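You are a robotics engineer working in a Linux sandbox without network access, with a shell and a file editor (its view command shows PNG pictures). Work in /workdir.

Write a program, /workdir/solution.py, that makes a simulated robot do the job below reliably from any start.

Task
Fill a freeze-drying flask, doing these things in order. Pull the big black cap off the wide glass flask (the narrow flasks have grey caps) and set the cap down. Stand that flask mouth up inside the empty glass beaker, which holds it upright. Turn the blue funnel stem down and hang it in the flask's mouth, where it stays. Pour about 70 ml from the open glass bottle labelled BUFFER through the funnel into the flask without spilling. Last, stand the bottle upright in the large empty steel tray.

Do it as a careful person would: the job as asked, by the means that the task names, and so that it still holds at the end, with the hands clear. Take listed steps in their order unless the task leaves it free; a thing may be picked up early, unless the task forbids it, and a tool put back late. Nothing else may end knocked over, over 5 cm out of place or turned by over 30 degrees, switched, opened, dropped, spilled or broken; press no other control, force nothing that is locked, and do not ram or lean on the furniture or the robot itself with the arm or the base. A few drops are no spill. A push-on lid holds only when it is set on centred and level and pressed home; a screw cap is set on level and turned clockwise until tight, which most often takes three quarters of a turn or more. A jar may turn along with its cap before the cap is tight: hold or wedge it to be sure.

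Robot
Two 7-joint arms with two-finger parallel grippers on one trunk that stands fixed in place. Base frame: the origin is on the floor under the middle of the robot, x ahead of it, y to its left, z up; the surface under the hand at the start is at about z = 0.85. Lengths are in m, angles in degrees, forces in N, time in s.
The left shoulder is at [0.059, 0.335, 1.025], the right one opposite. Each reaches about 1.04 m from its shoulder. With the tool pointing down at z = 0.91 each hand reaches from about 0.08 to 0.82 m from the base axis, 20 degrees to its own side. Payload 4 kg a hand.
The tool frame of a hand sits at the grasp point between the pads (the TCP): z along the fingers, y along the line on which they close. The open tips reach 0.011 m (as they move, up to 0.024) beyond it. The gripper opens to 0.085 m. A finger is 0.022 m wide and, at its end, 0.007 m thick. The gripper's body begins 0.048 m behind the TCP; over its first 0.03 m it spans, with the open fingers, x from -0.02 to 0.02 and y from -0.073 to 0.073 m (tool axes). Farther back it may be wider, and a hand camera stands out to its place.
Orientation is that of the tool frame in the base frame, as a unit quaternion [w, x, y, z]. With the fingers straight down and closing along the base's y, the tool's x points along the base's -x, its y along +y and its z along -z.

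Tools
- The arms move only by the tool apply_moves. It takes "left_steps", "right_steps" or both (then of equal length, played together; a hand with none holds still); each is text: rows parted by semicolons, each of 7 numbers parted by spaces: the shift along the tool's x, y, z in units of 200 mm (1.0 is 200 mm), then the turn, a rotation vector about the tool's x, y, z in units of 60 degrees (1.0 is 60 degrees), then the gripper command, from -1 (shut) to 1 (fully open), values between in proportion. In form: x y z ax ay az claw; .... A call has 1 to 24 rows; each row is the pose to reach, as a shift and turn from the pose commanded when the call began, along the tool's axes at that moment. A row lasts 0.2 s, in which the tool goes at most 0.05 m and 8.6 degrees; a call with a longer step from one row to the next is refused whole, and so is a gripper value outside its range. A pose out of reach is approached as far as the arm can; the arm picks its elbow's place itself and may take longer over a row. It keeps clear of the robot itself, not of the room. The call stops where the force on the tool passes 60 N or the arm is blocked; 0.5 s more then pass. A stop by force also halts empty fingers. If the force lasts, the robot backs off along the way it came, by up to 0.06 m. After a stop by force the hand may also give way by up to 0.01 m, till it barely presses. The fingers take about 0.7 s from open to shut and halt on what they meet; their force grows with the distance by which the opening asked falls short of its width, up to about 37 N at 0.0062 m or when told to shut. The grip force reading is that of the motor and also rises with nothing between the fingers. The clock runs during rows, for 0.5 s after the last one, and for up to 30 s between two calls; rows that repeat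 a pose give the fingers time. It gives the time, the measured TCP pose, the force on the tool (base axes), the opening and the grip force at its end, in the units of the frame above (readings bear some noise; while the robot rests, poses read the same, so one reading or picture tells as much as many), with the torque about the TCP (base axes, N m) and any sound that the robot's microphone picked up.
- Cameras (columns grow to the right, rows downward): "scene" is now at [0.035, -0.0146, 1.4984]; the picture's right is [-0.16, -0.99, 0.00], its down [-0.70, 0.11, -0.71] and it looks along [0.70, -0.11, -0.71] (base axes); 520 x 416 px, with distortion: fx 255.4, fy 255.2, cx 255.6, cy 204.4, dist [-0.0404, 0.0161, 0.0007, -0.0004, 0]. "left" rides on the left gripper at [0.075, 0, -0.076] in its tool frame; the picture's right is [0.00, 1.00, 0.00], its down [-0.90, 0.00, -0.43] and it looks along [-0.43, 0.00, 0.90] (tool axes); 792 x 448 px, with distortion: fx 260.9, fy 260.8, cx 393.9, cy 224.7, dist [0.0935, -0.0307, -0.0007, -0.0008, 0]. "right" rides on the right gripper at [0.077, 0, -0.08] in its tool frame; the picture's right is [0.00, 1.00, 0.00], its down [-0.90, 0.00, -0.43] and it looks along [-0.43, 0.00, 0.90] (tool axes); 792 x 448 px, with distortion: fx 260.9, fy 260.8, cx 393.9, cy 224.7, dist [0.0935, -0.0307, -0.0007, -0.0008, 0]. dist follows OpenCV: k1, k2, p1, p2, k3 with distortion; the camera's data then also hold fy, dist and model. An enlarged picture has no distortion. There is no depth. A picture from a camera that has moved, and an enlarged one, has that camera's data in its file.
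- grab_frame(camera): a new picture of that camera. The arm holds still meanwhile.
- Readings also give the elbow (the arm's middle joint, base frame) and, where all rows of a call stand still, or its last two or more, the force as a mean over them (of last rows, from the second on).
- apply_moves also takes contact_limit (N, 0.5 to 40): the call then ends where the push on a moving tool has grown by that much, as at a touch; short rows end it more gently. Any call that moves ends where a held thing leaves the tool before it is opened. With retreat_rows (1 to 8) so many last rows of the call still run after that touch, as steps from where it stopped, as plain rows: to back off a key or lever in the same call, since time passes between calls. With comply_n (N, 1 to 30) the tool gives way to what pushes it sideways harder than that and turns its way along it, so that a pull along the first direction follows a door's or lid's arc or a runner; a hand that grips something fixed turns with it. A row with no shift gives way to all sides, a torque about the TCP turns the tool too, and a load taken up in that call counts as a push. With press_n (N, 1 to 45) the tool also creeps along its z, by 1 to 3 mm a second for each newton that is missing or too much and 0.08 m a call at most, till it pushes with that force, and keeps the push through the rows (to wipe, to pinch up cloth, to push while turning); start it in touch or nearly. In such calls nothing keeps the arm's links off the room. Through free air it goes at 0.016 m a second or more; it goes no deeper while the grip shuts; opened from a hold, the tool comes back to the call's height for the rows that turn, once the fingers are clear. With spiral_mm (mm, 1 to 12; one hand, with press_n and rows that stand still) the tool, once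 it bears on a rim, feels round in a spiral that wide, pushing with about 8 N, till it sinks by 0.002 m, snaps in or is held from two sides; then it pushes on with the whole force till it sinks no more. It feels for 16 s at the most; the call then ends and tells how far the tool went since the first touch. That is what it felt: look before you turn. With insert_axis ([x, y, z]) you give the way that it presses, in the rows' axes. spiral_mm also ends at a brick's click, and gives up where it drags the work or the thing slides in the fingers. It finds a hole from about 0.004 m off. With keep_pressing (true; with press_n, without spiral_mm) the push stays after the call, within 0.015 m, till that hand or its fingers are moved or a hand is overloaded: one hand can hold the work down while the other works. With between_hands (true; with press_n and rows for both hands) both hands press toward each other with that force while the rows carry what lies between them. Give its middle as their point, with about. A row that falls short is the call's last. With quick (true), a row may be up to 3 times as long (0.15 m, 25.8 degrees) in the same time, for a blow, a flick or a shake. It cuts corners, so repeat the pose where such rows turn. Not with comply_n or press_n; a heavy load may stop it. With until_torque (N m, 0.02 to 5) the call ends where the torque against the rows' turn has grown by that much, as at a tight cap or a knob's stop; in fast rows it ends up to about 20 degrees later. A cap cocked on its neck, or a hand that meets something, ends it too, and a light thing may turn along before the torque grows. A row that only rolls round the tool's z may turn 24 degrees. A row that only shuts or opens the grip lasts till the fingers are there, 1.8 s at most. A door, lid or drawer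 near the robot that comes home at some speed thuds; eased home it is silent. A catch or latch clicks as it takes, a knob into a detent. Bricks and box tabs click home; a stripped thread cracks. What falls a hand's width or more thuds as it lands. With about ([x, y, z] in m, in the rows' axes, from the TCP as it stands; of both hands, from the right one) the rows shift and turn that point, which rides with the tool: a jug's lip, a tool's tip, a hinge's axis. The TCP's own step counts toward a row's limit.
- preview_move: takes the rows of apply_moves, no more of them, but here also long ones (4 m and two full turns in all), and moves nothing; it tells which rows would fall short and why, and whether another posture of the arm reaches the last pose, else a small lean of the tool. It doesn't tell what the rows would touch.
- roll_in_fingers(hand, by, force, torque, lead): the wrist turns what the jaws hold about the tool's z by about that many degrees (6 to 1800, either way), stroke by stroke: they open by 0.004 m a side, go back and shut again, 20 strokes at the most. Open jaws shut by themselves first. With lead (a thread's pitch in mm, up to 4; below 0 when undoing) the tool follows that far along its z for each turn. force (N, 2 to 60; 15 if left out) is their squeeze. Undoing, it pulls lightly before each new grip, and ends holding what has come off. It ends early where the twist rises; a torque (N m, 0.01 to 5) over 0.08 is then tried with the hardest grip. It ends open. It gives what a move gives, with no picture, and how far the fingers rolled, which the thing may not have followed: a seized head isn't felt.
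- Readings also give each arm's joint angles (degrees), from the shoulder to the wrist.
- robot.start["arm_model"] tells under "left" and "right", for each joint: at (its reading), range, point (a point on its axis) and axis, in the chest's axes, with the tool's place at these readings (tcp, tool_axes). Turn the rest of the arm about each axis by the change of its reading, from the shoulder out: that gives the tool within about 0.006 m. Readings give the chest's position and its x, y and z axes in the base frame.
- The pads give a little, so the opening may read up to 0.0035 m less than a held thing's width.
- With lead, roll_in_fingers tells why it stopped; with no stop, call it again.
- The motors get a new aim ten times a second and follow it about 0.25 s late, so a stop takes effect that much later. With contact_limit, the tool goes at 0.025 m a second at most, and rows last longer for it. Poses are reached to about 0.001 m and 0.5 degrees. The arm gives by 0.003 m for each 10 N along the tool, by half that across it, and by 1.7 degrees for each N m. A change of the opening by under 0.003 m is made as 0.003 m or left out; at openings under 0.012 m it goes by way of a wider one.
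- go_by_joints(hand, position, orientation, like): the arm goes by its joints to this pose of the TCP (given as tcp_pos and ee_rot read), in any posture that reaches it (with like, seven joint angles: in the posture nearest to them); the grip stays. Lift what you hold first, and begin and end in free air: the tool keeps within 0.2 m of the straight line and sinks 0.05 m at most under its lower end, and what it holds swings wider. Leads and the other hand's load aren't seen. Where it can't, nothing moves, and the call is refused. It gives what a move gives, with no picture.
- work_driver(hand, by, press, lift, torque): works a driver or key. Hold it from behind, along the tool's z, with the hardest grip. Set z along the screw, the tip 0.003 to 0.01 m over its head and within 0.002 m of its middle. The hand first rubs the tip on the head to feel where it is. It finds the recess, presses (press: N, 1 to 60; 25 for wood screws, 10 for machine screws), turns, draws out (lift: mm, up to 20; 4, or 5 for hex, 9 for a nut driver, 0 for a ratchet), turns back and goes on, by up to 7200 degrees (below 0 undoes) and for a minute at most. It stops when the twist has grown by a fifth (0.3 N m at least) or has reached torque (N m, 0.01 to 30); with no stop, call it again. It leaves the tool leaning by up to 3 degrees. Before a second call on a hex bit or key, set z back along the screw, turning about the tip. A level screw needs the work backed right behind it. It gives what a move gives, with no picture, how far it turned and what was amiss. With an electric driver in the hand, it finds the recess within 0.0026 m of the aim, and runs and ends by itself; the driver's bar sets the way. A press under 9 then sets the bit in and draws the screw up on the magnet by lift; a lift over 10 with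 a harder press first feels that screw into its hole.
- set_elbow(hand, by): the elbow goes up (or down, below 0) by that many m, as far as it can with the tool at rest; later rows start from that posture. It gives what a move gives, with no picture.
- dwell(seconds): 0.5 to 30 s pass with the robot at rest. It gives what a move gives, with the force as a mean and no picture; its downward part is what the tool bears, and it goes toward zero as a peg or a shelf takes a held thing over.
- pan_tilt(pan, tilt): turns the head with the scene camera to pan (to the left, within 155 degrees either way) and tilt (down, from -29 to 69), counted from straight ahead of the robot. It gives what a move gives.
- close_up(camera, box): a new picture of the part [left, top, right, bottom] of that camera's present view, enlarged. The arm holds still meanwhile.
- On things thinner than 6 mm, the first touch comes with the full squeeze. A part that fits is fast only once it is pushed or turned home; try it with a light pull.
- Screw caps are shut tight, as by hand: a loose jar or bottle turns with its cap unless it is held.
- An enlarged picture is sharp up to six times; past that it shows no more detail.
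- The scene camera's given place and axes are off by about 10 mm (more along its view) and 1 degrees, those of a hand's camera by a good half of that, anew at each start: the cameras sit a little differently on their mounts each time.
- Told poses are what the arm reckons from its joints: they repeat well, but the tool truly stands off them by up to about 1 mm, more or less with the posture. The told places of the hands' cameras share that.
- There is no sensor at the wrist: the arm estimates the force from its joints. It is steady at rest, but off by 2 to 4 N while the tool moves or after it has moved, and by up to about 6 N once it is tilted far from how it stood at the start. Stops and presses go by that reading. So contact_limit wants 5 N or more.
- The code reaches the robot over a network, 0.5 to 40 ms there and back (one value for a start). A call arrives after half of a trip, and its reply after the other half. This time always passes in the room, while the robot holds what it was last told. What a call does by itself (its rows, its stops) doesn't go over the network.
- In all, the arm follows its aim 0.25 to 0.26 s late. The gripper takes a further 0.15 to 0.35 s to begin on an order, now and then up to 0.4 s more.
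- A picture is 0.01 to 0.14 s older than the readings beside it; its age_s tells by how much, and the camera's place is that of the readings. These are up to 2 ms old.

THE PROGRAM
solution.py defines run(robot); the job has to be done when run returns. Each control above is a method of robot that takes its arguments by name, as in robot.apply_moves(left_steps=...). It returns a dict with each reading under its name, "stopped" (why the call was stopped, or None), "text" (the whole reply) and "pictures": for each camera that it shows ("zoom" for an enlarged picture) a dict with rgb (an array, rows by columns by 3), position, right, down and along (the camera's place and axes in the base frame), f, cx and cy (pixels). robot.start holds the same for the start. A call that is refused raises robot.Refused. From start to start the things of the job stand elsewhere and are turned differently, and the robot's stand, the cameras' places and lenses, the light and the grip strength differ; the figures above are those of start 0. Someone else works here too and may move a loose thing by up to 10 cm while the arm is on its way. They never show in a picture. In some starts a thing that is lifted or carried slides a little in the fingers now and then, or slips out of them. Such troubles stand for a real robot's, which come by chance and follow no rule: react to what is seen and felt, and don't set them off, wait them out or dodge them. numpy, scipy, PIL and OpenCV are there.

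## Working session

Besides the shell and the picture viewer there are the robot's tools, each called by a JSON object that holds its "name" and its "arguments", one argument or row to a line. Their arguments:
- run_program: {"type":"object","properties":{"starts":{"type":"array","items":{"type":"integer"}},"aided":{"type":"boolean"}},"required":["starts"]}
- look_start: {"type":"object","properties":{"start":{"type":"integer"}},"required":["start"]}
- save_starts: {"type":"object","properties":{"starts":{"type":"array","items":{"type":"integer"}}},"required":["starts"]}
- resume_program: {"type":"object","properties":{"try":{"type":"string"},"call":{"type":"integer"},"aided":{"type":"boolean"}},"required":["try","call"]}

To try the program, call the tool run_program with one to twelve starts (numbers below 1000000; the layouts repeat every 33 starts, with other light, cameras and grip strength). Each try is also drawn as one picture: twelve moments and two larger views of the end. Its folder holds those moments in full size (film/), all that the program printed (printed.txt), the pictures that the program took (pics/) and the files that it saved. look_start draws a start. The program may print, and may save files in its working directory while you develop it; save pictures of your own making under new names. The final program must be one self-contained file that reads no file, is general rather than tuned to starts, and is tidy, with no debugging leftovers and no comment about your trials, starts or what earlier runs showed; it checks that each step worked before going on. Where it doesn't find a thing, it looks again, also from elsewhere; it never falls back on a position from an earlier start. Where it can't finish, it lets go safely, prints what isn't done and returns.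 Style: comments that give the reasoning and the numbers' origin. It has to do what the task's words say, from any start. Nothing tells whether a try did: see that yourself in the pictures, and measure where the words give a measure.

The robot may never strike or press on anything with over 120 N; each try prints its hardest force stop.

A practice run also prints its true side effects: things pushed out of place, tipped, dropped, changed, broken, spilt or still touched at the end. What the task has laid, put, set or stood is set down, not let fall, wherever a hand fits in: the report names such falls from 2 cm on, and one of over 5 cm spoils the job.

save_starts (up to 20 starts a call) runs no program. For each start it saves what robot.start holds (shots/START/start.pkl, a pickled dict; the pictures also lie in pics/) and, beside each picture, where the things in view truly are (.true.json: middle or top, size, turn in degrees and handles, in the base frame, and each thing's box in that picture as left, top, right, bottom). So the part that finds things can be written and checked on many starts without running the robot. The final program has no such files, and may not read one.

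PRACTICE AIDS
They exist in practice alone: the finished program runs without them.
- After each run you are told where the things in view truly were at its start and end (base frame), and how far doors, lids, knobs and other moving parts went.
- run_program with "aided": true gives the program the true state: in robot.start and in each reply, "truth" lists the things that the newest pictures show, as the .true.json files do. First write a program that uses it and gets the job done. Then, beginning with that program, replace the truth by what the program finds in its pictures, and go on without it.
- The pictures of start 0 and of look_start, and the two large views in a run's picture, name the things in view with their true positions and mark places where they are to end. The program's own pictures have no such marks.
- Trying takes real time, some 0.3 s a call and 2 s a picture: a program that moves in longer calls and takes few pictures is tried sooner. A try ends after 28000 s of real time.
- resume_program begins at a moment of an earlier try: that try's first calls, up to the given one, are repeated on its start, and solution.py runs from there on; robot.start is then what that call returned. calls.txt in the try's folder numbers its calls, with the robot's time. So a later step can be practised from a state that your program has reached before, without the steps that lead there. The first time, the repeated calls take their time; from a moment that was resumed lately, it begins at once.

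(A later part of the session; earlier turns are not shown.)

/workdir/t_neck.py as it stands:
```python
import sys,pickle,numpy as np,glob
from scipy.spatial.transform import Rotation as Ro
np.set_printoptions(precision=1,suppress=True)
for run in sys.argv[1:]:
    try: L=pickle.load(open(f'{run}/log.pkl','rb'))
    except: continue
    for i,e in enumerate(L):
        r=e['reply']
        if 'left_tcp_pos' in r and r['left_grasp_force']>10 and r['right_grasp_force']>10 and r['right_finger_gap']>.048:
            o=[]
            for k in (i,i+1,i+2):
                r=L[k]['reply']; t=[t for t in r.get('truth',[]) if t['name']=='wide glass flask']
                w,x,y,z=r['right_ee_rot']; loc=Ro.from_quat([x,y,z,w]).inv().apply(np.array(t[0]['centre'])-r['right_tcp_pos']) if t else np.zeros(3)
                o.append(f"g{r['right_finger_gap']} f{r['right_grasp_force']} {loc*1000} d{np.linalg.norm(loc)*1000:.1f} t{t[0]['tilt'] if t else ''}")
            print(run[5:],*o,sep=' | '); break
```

```bash
cd /workdir; python hold.py runs/019* | grep -v "tray\|beaker slid\|sk cap slid l" | cut -c1-130 | head -70; python t_neck.py runs/019* | cut -c1-130; python show.py 019_start23 143 160 | cut -c1-170;  python show.py 019_start23 200 226 | grep -v "FUNNEL\|CAP\|BEAKER" | cut -c1-170; python show.py 019_start23 276 287 | grep -v "FUNNEL\|CAP\|BEAKER" | cut -c1-170
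```

```text
019_start18
   128-129 funnel LEFT HAND [ 540.  125. 1179.]>[416.   1. 883.] tilt111
   129-130 funnel MOVED [416.   1. 883.]>[430. -16. 875.] tilt113
   159-160 funnel LEFT HAND [530. 167. 885.]>[527. 169. 874.] tilt113
   160-161 funnel MOVED [527. 169. 874.]>[534. 133. 886.] tilt113
   162-163 funnel MOVED [535. 132. 887.]>[515. 164. 875.] tilt113
   193-194 funnel slid r[ 0. -2. -6.] g0.006>0.0057 tilt143
019_start19
019_start20
   67-68  flask slid l[-4.  0.  1.] g0.0581>0.0581 tilt60
   90-91  flask slid r[-3.  0.  2.] g0.0504>0.0504 tilt1
   145-146 funnel slid r[-1. -3. -6.] g0.006>0.0055 tilt139
   231-232 bottle slid r[-4.  1.  0.] g0.0677>0.0677 tilt1
019_start21
   106-107 funnel MOVED [523. 344. 912.]>[506. 359. 913.] tilt0
   108-109 funnel MOVED [502. 362. 913.]>[480. 379. 912.] tilt0
   152-153 funnel slid r[-1. -5. -6.] g0.0061>0.005 tilt177
   217-218 bottle slid r[-6. -0.  1.] g0.0677>0.0677 tilt3
   276-277 bottle slid r[-4.  0.  1.] g0.0677>0.0673 tilt1
019_start22
   109-110 funnel LEFT HAND [416. 363. 943.]>[424. 362. 912.] tilt0
   147-148 funnel slid r[-5.  1. -1.] g0.0073>0.0059 tilt177
019_start23
   184-185 bottle LEFT HAND [ 815. -365.  933.]>[ 814. -365.  918.] tilt0
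019_start24
019_start25
019_start26
019_start27
   161-162 bottle slid r[-3.  1.  2.] g0.0676>0.0676 tilt49
   217-218 bottle slid r[-4. -1.  1.] g0.0672>0.0672 tilt3
019_start28
   102-103 funnel MOVED [391. 252. 912.]>[415. 217. 913.] tilt0
   104-105 funnel MOVED [419. 212. 913.]>[428. 200. 912.] tilt0
   153-154 funnel LEFT HAND [375. -21. 971.]>[380. -27. 965.] tilt175
019_start29
019_start18 | g0.0504 f40.6 [-39.4  -0.1  56.6] d68.9 t41 | g0.0504 f40.2 [-39.7  -0.3  56.7] d69.2 t41 | g0.0504 f40.0 [-39.7  -0
019_start19 | g0.0504 f32.6 [-40.4   0.4  56.6] d69.5 t41 | g0.0504 f32.5 [-40.6   0.2  56.8] d69.8 t40 | g0.0504 f32.6 [-40.1   0
019_start20 | g0.0504 f32.0 [-40.9   0.2  57.5] d70.6 t59 | g0.0504 f31.7 [-40.8   0.8  57.6] d70.6 t59 | g0.0504 f31.8 [-40.8   0
019_start21 | g0.0504 f32.6 [-39.9   0.1  55.3] d68.2 t39 | g0.0504 f33.0 [-40.6   0.1  56. ] d69.2 t39 | g0.0504 f32.6 [-40.7   0
019_start22 | g0.0504 f33.1 [-39.2   0.1  57.5] d69.6 t40 | g0.0504 f32.5 [-40.   -0.3  57.6] d70.1 t40 | g0.0504 f32.7 [-40.   -0
019_start23 | g0.0504 f42.4 [-39.7  -0.5  56.7] d69.2 t42 | g0.0504 f42.5 [-40.2  -0.5  55.9] d68.8 t41 | g0.0504 f42.2 [-40.1  -0
019_start24 | g0.0504 f41.3 [-42.4  -0.2  56.9] d70.9 t41 | g0.0504 f41.3 [-42.1   0.3  56.8] d70.7 t41 | g0.0504 f41.5 [-42.    0
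019_start25 | g0.0503 f31.6 [-40.4   0.2  56.6] d69.5 t41 | g0.0503 f31.9 [-41.1  -0.2  56.8] d70.2 t40 | g0.0503 f31.8 [-41.   -0
019_start26 | g0.0504 f36.1 [-40.3   0.4  57.3] d70.0 t40 | g0.0504 f36.1 [-40.    0.3  57.3] d69.9 t40 | g0.0504 f35.8 [-40.    0
019_start27 | g0.0504 f39.5 [-39.5  -0.1  56.7] d69.1 t40 | g0.0504 f39.2 [-39.4  -0.3  56.6] d69.0 t40 | g0.0504 f39.4 [-39.4  -0
019_start28 | g0.0504 f34.1 [-40.4   0.1  56.6] d69.5 t40 | g0.0504 f34.5 [-40.2   0.2  56.4] d69.3 t40 | g0.0504 f34.6 [-40.4   0
019_start29 | g0.0504 f33.5 [-40.4   0.1  58.2] d70.9 t40 | g0.0504 f33.9 [-40.1   0.2  58.3] d70.8 t40 | g0.0504 f33.6 [-40.    0
   f138 FUNNEL fit<<genexp<see_fun [142, 143] s [0.46] c [1.5] d [-0.4 -3.1 -4. ] 6.1° err [ -2.7 -10.8  -0.9]
   f139 FUNNEL fit<<genexp<see_fun [142, 143] s [0.47] c [1.4] d [-0.9 -3.1 -1.7] 6.3° err [ -2.7 -11.   -1.2]
144 go_by l t296 [0.3  0.56 1.22] g0.0501 F [2 2 0]  
145 go_by r t300 [ 0.666 -0.336  1.095] g0.0241 F [1 0 2]  
146 go_by r t304 [ 0.706 -0.334  1.054] g0.0241 F [ 0 -1  0]  
147 apply r t306 [ 0.706 -0.334  1.053] g0.0851 F [-1  0  4]  
   f140 CAP fit<settle<confirm [148] s [0.] c [0.] d [0. 0. 0.] 0.0° err [-0.2 -0.1 -0. ]
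   f141 BEAKER fit<settle<confirm [148] s [0. 0.] c [0. 0.] d [0. 0. 0.] 0.0° err [-0.9  0.6  0.5]
   f142 BOTTLE fit<settle<find [148] s [0.8 0.4] c [1. 1.] d [-1.4  0.  -0. ] 0.0° err [-0.7 -0.4 -0. ]
   f143 BOTTLE fit<settle<<genexp [148] s [0.8 0.4] c [1. 1.] d [-1.4  0.  -0. ] 0.0° err [-0.7 -0.4 -0. ]
149 apply r t308 [ 0.738 -0.343  0.945] g0.0851 F [2 0 1]  
   f147 CAP fit<settle<confirm [150] s [0.] c [0.] d [0. 0. 0.] 0.0° err [-0.2 -0.1 -0. ]
   f148 BEAKER fit<settle<confirm [150] s [0. 0.] c [0. 0.] d [0. 0. 0.] 0.0° err [-0.9  0.6  0.5]
   f149 BOTTLE fit<settle<find [150] s [0.6  0.45] c [1. 1.] d [ 0.  -0.2 -0.3] 0.0° err [-0.7 -0.6 -0.3]
   f150 BOTTLE fit<settle<<genexp [150] s [0.6  0.46] c [1. 1.] d [ 0.1 -2.1 -0.4] 0.0° err [-0.6 -0.5 -0.4]
151 apply r t312 [ 0.81  -0.364  0.903] g0.0851 F [ 2 -2  1]  
152 apply r t314 [ 0.81  -0.364  0.903] g0.0692 F [0 1 0]  
153 apply r t315 [ 0.811 -0.363  0.933] g0.0692 F [ 2 -2 -3]  
   f154 BOTTLE fit<<genexp<best_of [154] s [0.18 0.36] c [0.7 0.7] d [-0.2  0.3 -1.9] 5.8° err [ 1.3  0.7 -2.8]
   f174 BOTTLE fit<<genexp<best_of [154] s [0.45 0.16] c [1.  0.5] d [ 3.3 -1.9  4.3] 1.3° err [  4.3  -1.5 -27.3]
   f199 BOTTLE fit<<genexp<best_of [154] s [0.44 0.17] c [1.  0.5] d [-2.  -0.7 -8.6] 1.2° err [  4.5  -1.8 -27.4]
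155 apply r t323 [ 0.811 -0.363  0.904] g0.0692 F [ 1  0 -1] stopped in row 2 (right hand): the force 
156 dwell r t325 [ 0.81  -0.363  0.904] g0.0692 F [ 1  0 -2]  
157 apply r t326 [ 0.81  -0.363  0.904] g0.0851 F [ 2 -1  4]  
158 apply r t328 [ 0.738 -0.344  0.943] g0.0851 F [ 1 -3  2]  
159 apply r t329 [ 0.738 -0.343  1.041] g0.0851 F [ 1 -1  2]  
160 go_by r t331 [ 0.704 -0.334  1.054] g0.0851 F [ 1 -1  4]  
200 apply r t414 [ 0.739 -0.345  0.944] g0.0851 F [ 1 -2  3]  
201 apply r t416 [ 0.739 -0.345  1.039] g0.0851 F [2 1 3]  
202 go_by r t418 [ 0.704 -0.337  1.053] g0.0851 F [ 1 -3  1]  
203 apply r t420 [ 0.705 -0.336  1.054] g0.0851 F [ 2 -2  0]  
   f710 BOTTLE fit<settle<find [204] s [0.8  0.38] c [1. 1.] d [ 0.4 -0.1  0. ] 0.0° err [-1.   0.4  0. ]
   f711 BOTTLE fit<settle<<genexp [204] s [0.8  0.42] c [1. 1.] d [-0.7 -0.2 -0. ] 0.0° err [-0.   0.3 -0. ]
205 apply r t422 [ 0.739 -0.346  0.944] g0.0851 F [ 1 -2  3]  
   f717 BOTTLE fit<settle<find [206] s [0.62 0.44] c [1. 1.] d [ 0.7 -0.6  0. ] 0.0° err [-0.4 -0.3  0. ]
   f718 BOTTLE fit<settle<<genexp [206] s [0.62 0.45] c [1. 1.] d [-0.8 -2.8 -0. ] 0.0° err [ 0.2 -0.4 -0. ]
207 apply r t426 [ 0.811 -0.366  0.904] g0.0851 F [ 2 -1  1]  
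208 apply r t428 [ 0.811 -0.365  0.905] g0.0692 F [ 0 -1  3]  
209 apply r t430 [ 0.812 -0.365  0.935] g0.0692 F [ 0 -1  1]  
   f722 BOTTLE fit<<genexp<best_of [210] s [0.04 0.33] c [0.2 0.6] d [ 1.5 -0.1  0.5] 2.6° err [ 2. -1. -0.]
   f723 BOTTLE fit<<genexp<best_of [210] s [0.4  0.35] c [0.5 0.8] d [ 2.  -0.3 -0.2] 1.3° err [ 0.7 -0.8 -0.1]
   f724 BOTTLE fit<<genexp<best_of [210] s [0.3  0.36] c [0.5 0.8] d [ 3.4 -0.9 -0.3] 6.6° err [ 0.3 -0.9  0.2]
211 apply r t432 [ 0.811 -0.365  1.078] g0.0692 F [ 2 -2 -3]  
   f725 BOTTLE fit<<genexp<best_of [212] s [0.   0.37] c [0.  0.7] d [-2.5  0.2  3.3] 4.0° err [ 0.6 -1.4  2.1]
   f745 BOTTLE fit<<genexp<best_of [212] s [0.44 0.1 ] c [1.  0.5] d [ 2.3 -0.2  3.7] 2.3° err [  5.   -1.7 -27.9]
   f790 BOTTLE fit<<genexp<best_of [212] s [0.38 0.35] c [0.5 0.8] d [-1.5  0.6 -0. ] 1.1° err [-0.  -0.6 -0.3]
213 go_by r t444 [ 0.706 -0.316  1.238] g0.0692 F [ 2 -2 -1]  
214 go_by r t449 [ 0.688 -0.285  1.209] g0.0692 F [ 3  0 -1]  
215 go_by r t455 [ 0.509 -0.123  1.08 ] g0.0692 F [ 4 -3 -4]  
216 go_by l t463 [0.481 0.178 1.096] g0.0501 F [ 3  2 -2]  
   f861 BOTTLE fit<<genexp<best_of [217, 218] s [0.   0.42] c [0.  0.5] d [-1.1 -0.1  4.5] 3.7° err [-0.1  0.8  2.8]
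   f881 BOTTLE fit<<genexp<best_of [217, 218] s [0.43 0.14] c [1.  0.6] d [0.3 2.8 4.4] 1.8° err [  1.    3.4 -27.9]
   f885 BOTTLE fit<<genexp<best_of [217, 218] s [0.43 0.1 ] c [1.  1.1] d [-0.1  2.4  1.4] 3.3° err [  8.5  16.8 -38. ]
219 apply r t474 [ 0.47  -0.08   1.084] g0.0692 F [ 2 -1 -4]  
   f997 BOTTLE fit<<genexp<best_of [220, 221] s [0.4  0.14] c [1.  0.6] d [ 1.5  4.  -2.5] 9.0° err [ 14.9 -11.3 -22. ]
   f1062 BOTTLE fit<<genexp<best_of [220, 221] s [0.4  0.15] c [1.  0.6] d [ 0.7  2.  -2.6] 1.2° err [ 14.8 -11.2 -22. ]
   f1066 BOTTLE fit<<genexp<best_of [220, 221] s [0.45 0.08] c [1.  0.6] d [-1.9  0.8 -0.6] 5.5° err [ 20.7 -10.  -27.4]
223 apply r t486 [ 0.47  -0.082  1.086] g0.0692 F [ 2 -2 -2]  
224 apply r t487 [ 0.469 -0.08   1.084] g0.0692 F [ 3 -2 -2]  
225 dwell r t492 [ 0.469 -0.08   1.084] g0.0692 F [ 3 -2 -2]  
276 go_by l t625 [0.187 0.318 1.662] g0.0501 F [ 0  0 -3]  
277 go_by l t628 [0.433 0.146 1.599] g0.0501 F [-1  0 -2]  
278 go_by l t631 [ 0.314 -0.112  1.084] g0.0501 F [ 0  1 -1]  
   f1127 TRAY fit<settle<find [279] s [0.41 0.64] c [1. 1.] d [ 0.1 -0.1 -0.2] 0.0° err [ 0.5  0.7 -0.2]
   f1128 TRAY fit<settle<<genexp [279] s [0.45 0.66] c [1. 1.] d [ 0.2 -2.  -0.5] 0.0° err [ 0.7  0.8 -0.5]
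   f1132 BOTTLE fit<<genexp<best_of [279, 280] s [0.31 0.16] c [1.  0.6] d [1.2 0.4 1.8] 7.3° err [ -1.1   4.9 -27.5]
   f1196 BOTTLE fit<<genexp<best_of [279, 280] s [0.35 0.14] c [1.  0.5] d [0.4 1.7 1.6] 9.0° err [ -1.9   4.1 -28.6]
   f1201 BOTTLE fit<<genexp<best_of [279, 280] s [0.39 0.1 ] c [1.  0.8] d [-0.3 -2.7  2.2] 3.9° err [ -2.6  12.6 -33.6]
281 apply r t644 [ 0.437 -0.252  0.98 ] g0.0692 F [ 3  1 -2]  
   f1262 TRAY fit<settle<find [282] s [0.5 0.7] c [0.7 0.7] d [-0.  0. -0.] 0.0° err [ 0.5  0.8 -0. ]
   f1263 TRAY fit<settle<<genexp [282] s [0.47 0.68] c [0.7 0.7] d [-2.2 -2.2 -0.1] 0.0° err [ 0.3  0.6 -0.1]
   f1267 BOTTLE fit<<genexp<best_of [282, 283] s [0.34 0.08] c [1.2 0.9] d [-0.1 -1.6  4. ] 9.3° err [ -2.   14.4 -29.2]
   f1327 BOTTLE fit<<genexp<best_of [282, 283] s [0.35 0.17] c [1.  0.8] d [1.1 4.4 0.7] 7.1° err [ -0.8   9.4 -26.9]
284 apply r t658 [ 0.438 -0.248  0.98 ] g0.0692 F [ 4 -3 -2]  
285 apply r t660 [ 0.437 -0.248  0.946] g0.0692 F [3 0 0]  
286 apply r t662 [ 0.438 -0.248  0.922] g0.0692 F [ 5 -1 -1]  
287 go_by l t665 [0.483 0.287 1.163] g0.0501 F [ 2  0 -3]  
```

```bash
cd /workdir; S=450 python show.py 019_start23 -f 154 174 790 861 1132 1267
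```

```text
(no output)
```

View /workdir/tmp/s.png

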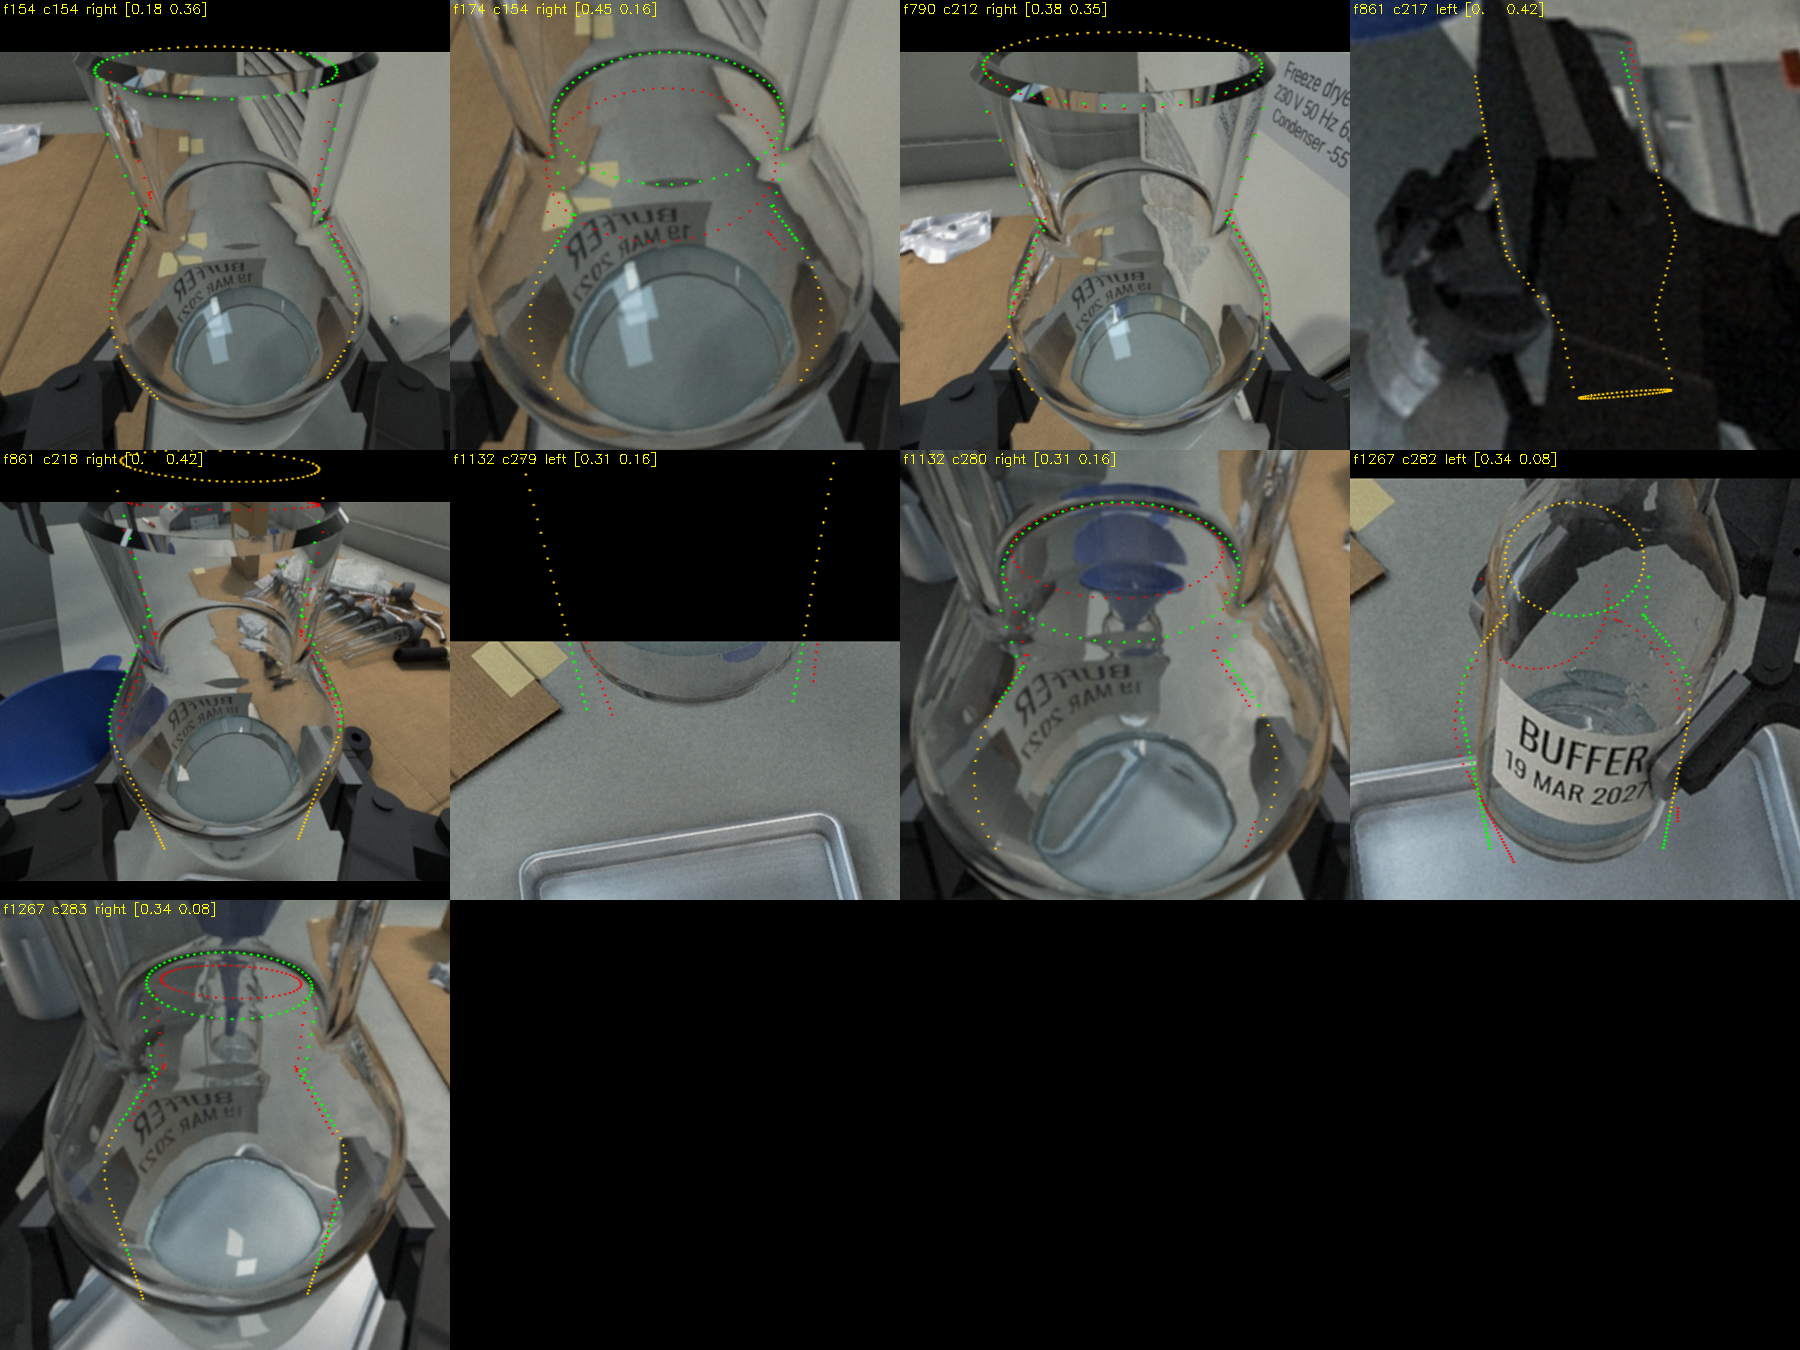

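```bash
cd /workdir && wc -l src/*.py && cat src/p1.py
```

```text
   67 src/dev.py
  274 src/p1.py
  258 src/p2.py
  426 src/p3.py
  162 src/p4.py
  234 src/p5.py
  540 src/p6.py
 1961 total
"""Fill a freeze-drying flask.

The left hand lifts the wide flask and holds it while the right hand pulls the cap off,
sets it down, takes the flask by its neck and stands it in the beaker.  The left hand
lifts the funnel by its stem and passes it to the right hand, which pinches its wall and
hangs it in the flask.  The right hand pours while the left camera reads the level, and
then stands the bottle in the tray.

All things are found with the two hand cameras, whose places on their mounts are first
measured from the pictures themselves.  Units are m, degrees and ml.  A pose is a 4 x 4
matrix in the base frame; most functions also take stacks of them.
"""
import contextlib
import copy
import itertools
import math
from dataclasses import dataclass, field

import cv2
import numpy as np
from scipy.ndimage import gaussian_filter, gaussian_filter1d, maximum_filter1d
from scipy.optimize import least_squares
from scipy.spatial.transform import Rotation

TABLE = 0.85                      # height of the bench, as given
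TALLEST = 0.14                    # no loose thing on it is higher: the bottle measures 0.136
UP = np.array([0.0, 0.0, 1.0])
RANDOM = np.random.default_rng(0)


class Trouble(Exception):
    """A step did not work out; the message says how."""


# ---------------------------------------------------------------- geometry

def unit(v):
    v = np.asarray(v, float)
    return v / np.maximum(np.linalg.norm(v, axis=-1, keepdims=True), 1e-12)


def turn(axis, degrees):
    return Rotation.from_rotvec(unit(axis) * math.radians(degrees)).as_matrix()


def level(heading):
    """The level unit vector with this heading (0 is ahead, 90 is to the left)."""
    return np.array([math.cos(math.radians(heading)), math.sin(math.radians(heading)), 0.0])


def heading_of(v):
    return math.degrees(math.atan2(v[1], v[0]))


def angle_between(a, b):
    return np.degrees(np.arccos(np.clip((unit(a) * unit(b)).sum(-1), -1, 1)))


def pose(place=(0, 0, 0), axes=np.eye(3)):
    place, axes = np.asarray(place, float), np.asarray(axes, float)
    T = np.zeros(np.broadcast_shapes(place.shape[:-1], axes.shape[:-2]) + (4, 4))
    T[..., :3, :3], T[..., :3, 3], T[..., 3, 3] = axes, place, 1.0
    return T


def axes_of(z, x):
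    """The axes whose z is given and whose x comes nearest to the given one."""
    z = unit(z)
    x = unit(np.asarray(x, float) - z * (z @ x))
    return np.column_stack([x, np.cross(z, x), z])


def tool(heading, pitch, roll=0.0):
    """Tool axes: fingers along `heading`, `pitch` below level, camera on top at roll 0."""
    return (turn(UP, heading) @ turn([0, 1, 0], pitch) @ axes_of([1, 0, 0], UP)
            @ turn(UP, roll))


def nudge(change):
    """The pose given by three shifts and a rotation vector."""
    return pose(change[:3], Rotation.from_rotvec(change[3:]).as_matrix())


def moved(T, by):
    return pose(T[:3, 3] + by, T[:3, :3])


def backed(T, by):
    return moved(T, -by * T[:3, 2])


def carry(T, points):
    """Points (n, 3) given in the frame(s) T, in the base frame."""
    return np.asarray(points) @ np.swapaxes(T[..., :3, :3], -1, -2) + T[..., None, :3, 3]


def at(T, *point):
    return T[:3, :3] @ np.array(point, float) + T[:3, 3]


def inverse(T):
    return np.linalg.inv(T)


def turn_between(A, B):
    """Rotation vector(s) in the base frame that take the axes of pose A to those of B."""
    R = B[..., :3, :3] @ np.swapaxes(A[..., :3, :3], -1, -2)
    return Rotation.from_matrix(R.reshape(-1, 3, 3)).as_rotvec().reshape(R.shape[:-1])


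def between(A, B, share):
    R = Rotation.from_rotvec(turn_between(A, B) * share).as_matrix()
    return pose(A[..., :3, 3] + share * (B - A)[..., :3, 3], R @ A[..., :3, :3])


def steps_between(A, B, shift, degrees):
    """How many steps of at most this shift and turn lead from A to B."""
    return max(1, math.ceil(np.linalg.norm((B - A)[..., :3, 3], axis=-1).max() / shift),
               math.ceil(np.degrees(np.linalg.norm(turn_between(A, B), axis=-1)).max() / degrees))


# ---------------------------------------------------------------- arm model

# Lengths, joint senses and ranges are those of robot.start["arm_model"], without its
# offsets of 5 mm.  That is enough to foresee where the links go.
UPPER_ARM, FOREARM, WRIST_TO_TCP = 0.421, 0.3143, 0.3095
SHOULDER = {'left': np.array([0.06, 0.33, 1.025]), 'right': np.array([0.06, -0.33, 1.025])}
SENSE = {'left': np.array([-1, 1, 1, 1, 1, 1, 1]), 'right': np.array([1, 1, -1, 1, -1, 1, -1])}
# The elbow is kept bent by 14 degrees or more, so that model errors never leave a pose out of reach.
JOINT_MIN = np.array([-175, -126, -175, 14, -175, -117, -175])
JOINT_MAX = np.array([175, 126, 175, 145, 175, 117, 175])
ELBOW_SWINGS = np.radians(np.arange(-45, 106, 15))    # from straight up, outward positive


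def about(axis, angle):
    """Rotation matrices about y (axis 1) or z (axis 2), for an array of angles in radians."""
    a, b = (axis + 1) % 3, (axis + 2) % 3
    R = np.zeros(np.shape(angle) + (3, 3))
    R[..., axis, axis] = 1
    R[..., a, a] = R[..., b, b] = np.cos(angle)
    R[..., b, a] = np.sin(angle)
    R[..., a, b] = -R[..., b, a]
    return R


def forward(side, joints):
    """Tool pose, elbow, wrist and the seven joint axes for joint angles (..., 7)."""
    q = np.radians(joints * SENSE[side])
    R, axes = np.eye(3), []
    for i in range(7):
        R = R @ about(2 - i % 2, q[..., i])
        axes.append(R[..., 2 - i % 2])
    elbow = SHOULDER[side] + UPPER_ARM * axes[2]
    wrist = elbow + FOREARM * axes[4]
    return pose(wrist + WRIST_TO_TCP * axes[6], R * [-1, -1, 1]), elbow, wrist, np.stack(axes, -2)


def postures(side, T):
    """All joint angles (n, 7) that reach a tool pose, for a range of elbow swings."""
    d = T[:3, 3] - WRIST_TO_TCP * T[:3, 2] - SHOULDER[side]
    span = np.linalg.norm(d)
    if not UPPER_ARM - FOREARM < span < UPPER_ARM + FOREARM:
        return np.zeros((0, 7))
    along = (UPPER_ARM ** 2 - FOREARM ** 2 + span ** 2) / (2 * span)
    high = unit(UP - d * d[2] / span ** 2)
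    out = np.cross(high, d / span) * (1 if side == 'left' else -1)
    ring = np.outer(np.cos(ELBOW_SWINGS), high) + np.outer(np.sin(ELBOW_SWINGS), out)
    upper = along * d / span + math.sqrt(UPPER_ARM ** 2 - along ** 2) * ring

    def bend(v, sign):                    # the z and y turns that bring z onto v
        return np.arctan2(sign * v[:, 1], sign * v[:, 0]), sign * np.radians(angle_between(v, UP))

    found = []
    for shoulder_sign, wrist_sign in itertools.product((1, -1), repeat=2):
        q1, q2 = bend(upper, shoulder_sign)
        R = about(2, q1) @ about(1, q2)
        q3, q4 = bend(np.einsum('nji,nj->ni', R, d - upper), 1)
        rest = np.swapaxes(R @ about(2, q3) @ about(1, q4), 1, 2) @ (T[:3, :3] * [-1, -1, 1])
        q5, q6 = bend(rest[:, :, 2], wrist_sign)
        q7 = np.arctan2(wrist_sign * rest[:, 2, 1], -wrist_sign * rest[:, 2, 0])
        found.append(np.degrees(np.column_stack([q1, q2, q3, q4, q5, q6, q7])) * SENSE[side])
    found = np.concatenate(found)
    return found[joint_room(found) > 5]


def joint_room(joints):
    return np.minimum(joints - JOINT_MIN, JOINT_MAX - joints).min(-1)


def follow(side, joints, T):
    """The joints (n, 7) after a short row to T, and how far the tool falls short.

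    apply_moves changes the joints as little as it can, like damped least squares.
    """
    for last in (False, False, False, True):
        now, elbow, wrist, axes = forward(side, joints)
        miss = np.concatenate([(T - now)[:, :3, 3], turn_between(now, T)], 1)
        if last:
            return joints, np.linalg.norm(miss, axis=1)
        pivots = np.stack([elbow * 0 + SHOULDER[side]] * 3 + [elbow] + [wrist] * 3, 1)
        J = np.concatenate([np.cross(axes, now[:, None, :3, 3] - pivots), axes], 2)
        pull = np.linalg.solve(np.swapaxes(J, 1, 2) @ J + 1e-4 * np.eye(6), miss[..., None])
        joints = joints + np.degrees(J @ pull)[..., 0] * SENSE[side]


# ---------------------------------------------------------------- solids

def finger_balls(gap):
    """Tips, pads and inner links of the fingers as balls (x, y, z, radius) in the tool frame."""
    return np.array([[0, s * y, z, r] for s in (1, -1) for y, z, r in (
        (gap / 2 + 0.003, 0.012, 0.010), (gap / 2 + 0.006, -0.008, 0.012),
        (gap / 4 + 0.014, -0.042, 0.019))])


def hand_balls(gap):
    """The rest of the hand, from the given gripper sizes and from pictures of it."""
    sides = [[x, s * y, z, r] for s in (1, -1) for x, y, z, r in (
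        (0, gap / 2 + 0.016, -0.032, 0.016),          # middle finger joint
        (0, 0.044 + gap / 7, -0.065, 0.020),          # outer link
        (0, 0.035, -0.090, 0.024),                    # knuckle
        (0.055, 0.028, -0.162, 0.024))]               # sensor bar on the wrist
    return np.array(sides + [
        [0, 0, -0.078, 0.030], [0, 0, -0.112, 0.043], [0, 0, -0.148, 0.044],      # body
        [-0.048, 0, -0.118, 0.022],                                               # cable box
        [0.082, 0, -0.088, 0.024], [0.055, 0, -0.108, 0.016],                     # camera, stalk
        [0, 0, -0.19, 0.047], [0, 0, -0.23, 0.047], [0, 0, -0.27, 0.05], [0, 0, -0.31, 0.053]])


@dataclass
class Block:
    """An upright box that stands on the floor; `corners` are its low and high x, y in `frame`."""
    corners: tuple
    top: float
    frame: np.ndarray = field(default_factory=pose)

    def distance(self, points):
        xy = (points - self.frame[:3, 3]) @ self.frame[:3, :2]
        out = np.maximum(self.corners[0] - xy, xy - self.corners[1])
        out = np.concatenate([out, points[..., 2:] - self.top], -1)
        return np.linalg.norm(np.maximum(out, 0), axis=-1) + np.minimum(out.max(-1), 0)


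@dataclass
class Column:
    """An upright cylinder that stands on the floor."""
    middle: np.ndarray
    radius: float
    top: float

    def distance(self, points):
        side = np.linalg.norm(points[..., :2] - self.middle[:2], axis=-1) - self.radius
        over = points[..., 2] - self.top
        return np.hypot(np.maximum(side, 0), np.maximum(over, 0)) + np.minimum(np.maximum(side, over), 0)


@dataclass
class Balls:
    middles: np.ndarray
    radii: np.ndarray

    def distance(self, points):
        flat, distances = points.reshape(-1, 3), []
        for part in np.array_split(flat, 1 + len(flat) * len(self.radii) // 500_000):     # to spare memory
            squares = (part ** 2).sum(1)[:, None] - 2 * part @ self.middles.T + (self.middles ** 2).sum(1)
            distances.append((np.sqrt(np.maximum(squares, 0)) - self.radii).min(1))
        return np.concatenate(distances).reshape(points.shape[:-1])


def bench_up_to(height):
    """All room over the bench up to a height.  Its edge lies 0.24 m or more ahead of the robot."""
    return Block(((0.24, -2), (2, 2)), TABLE + height)


MAST = Column(np.zeros(3), 0.075, 1.58)       # the robot's own mast and head
```

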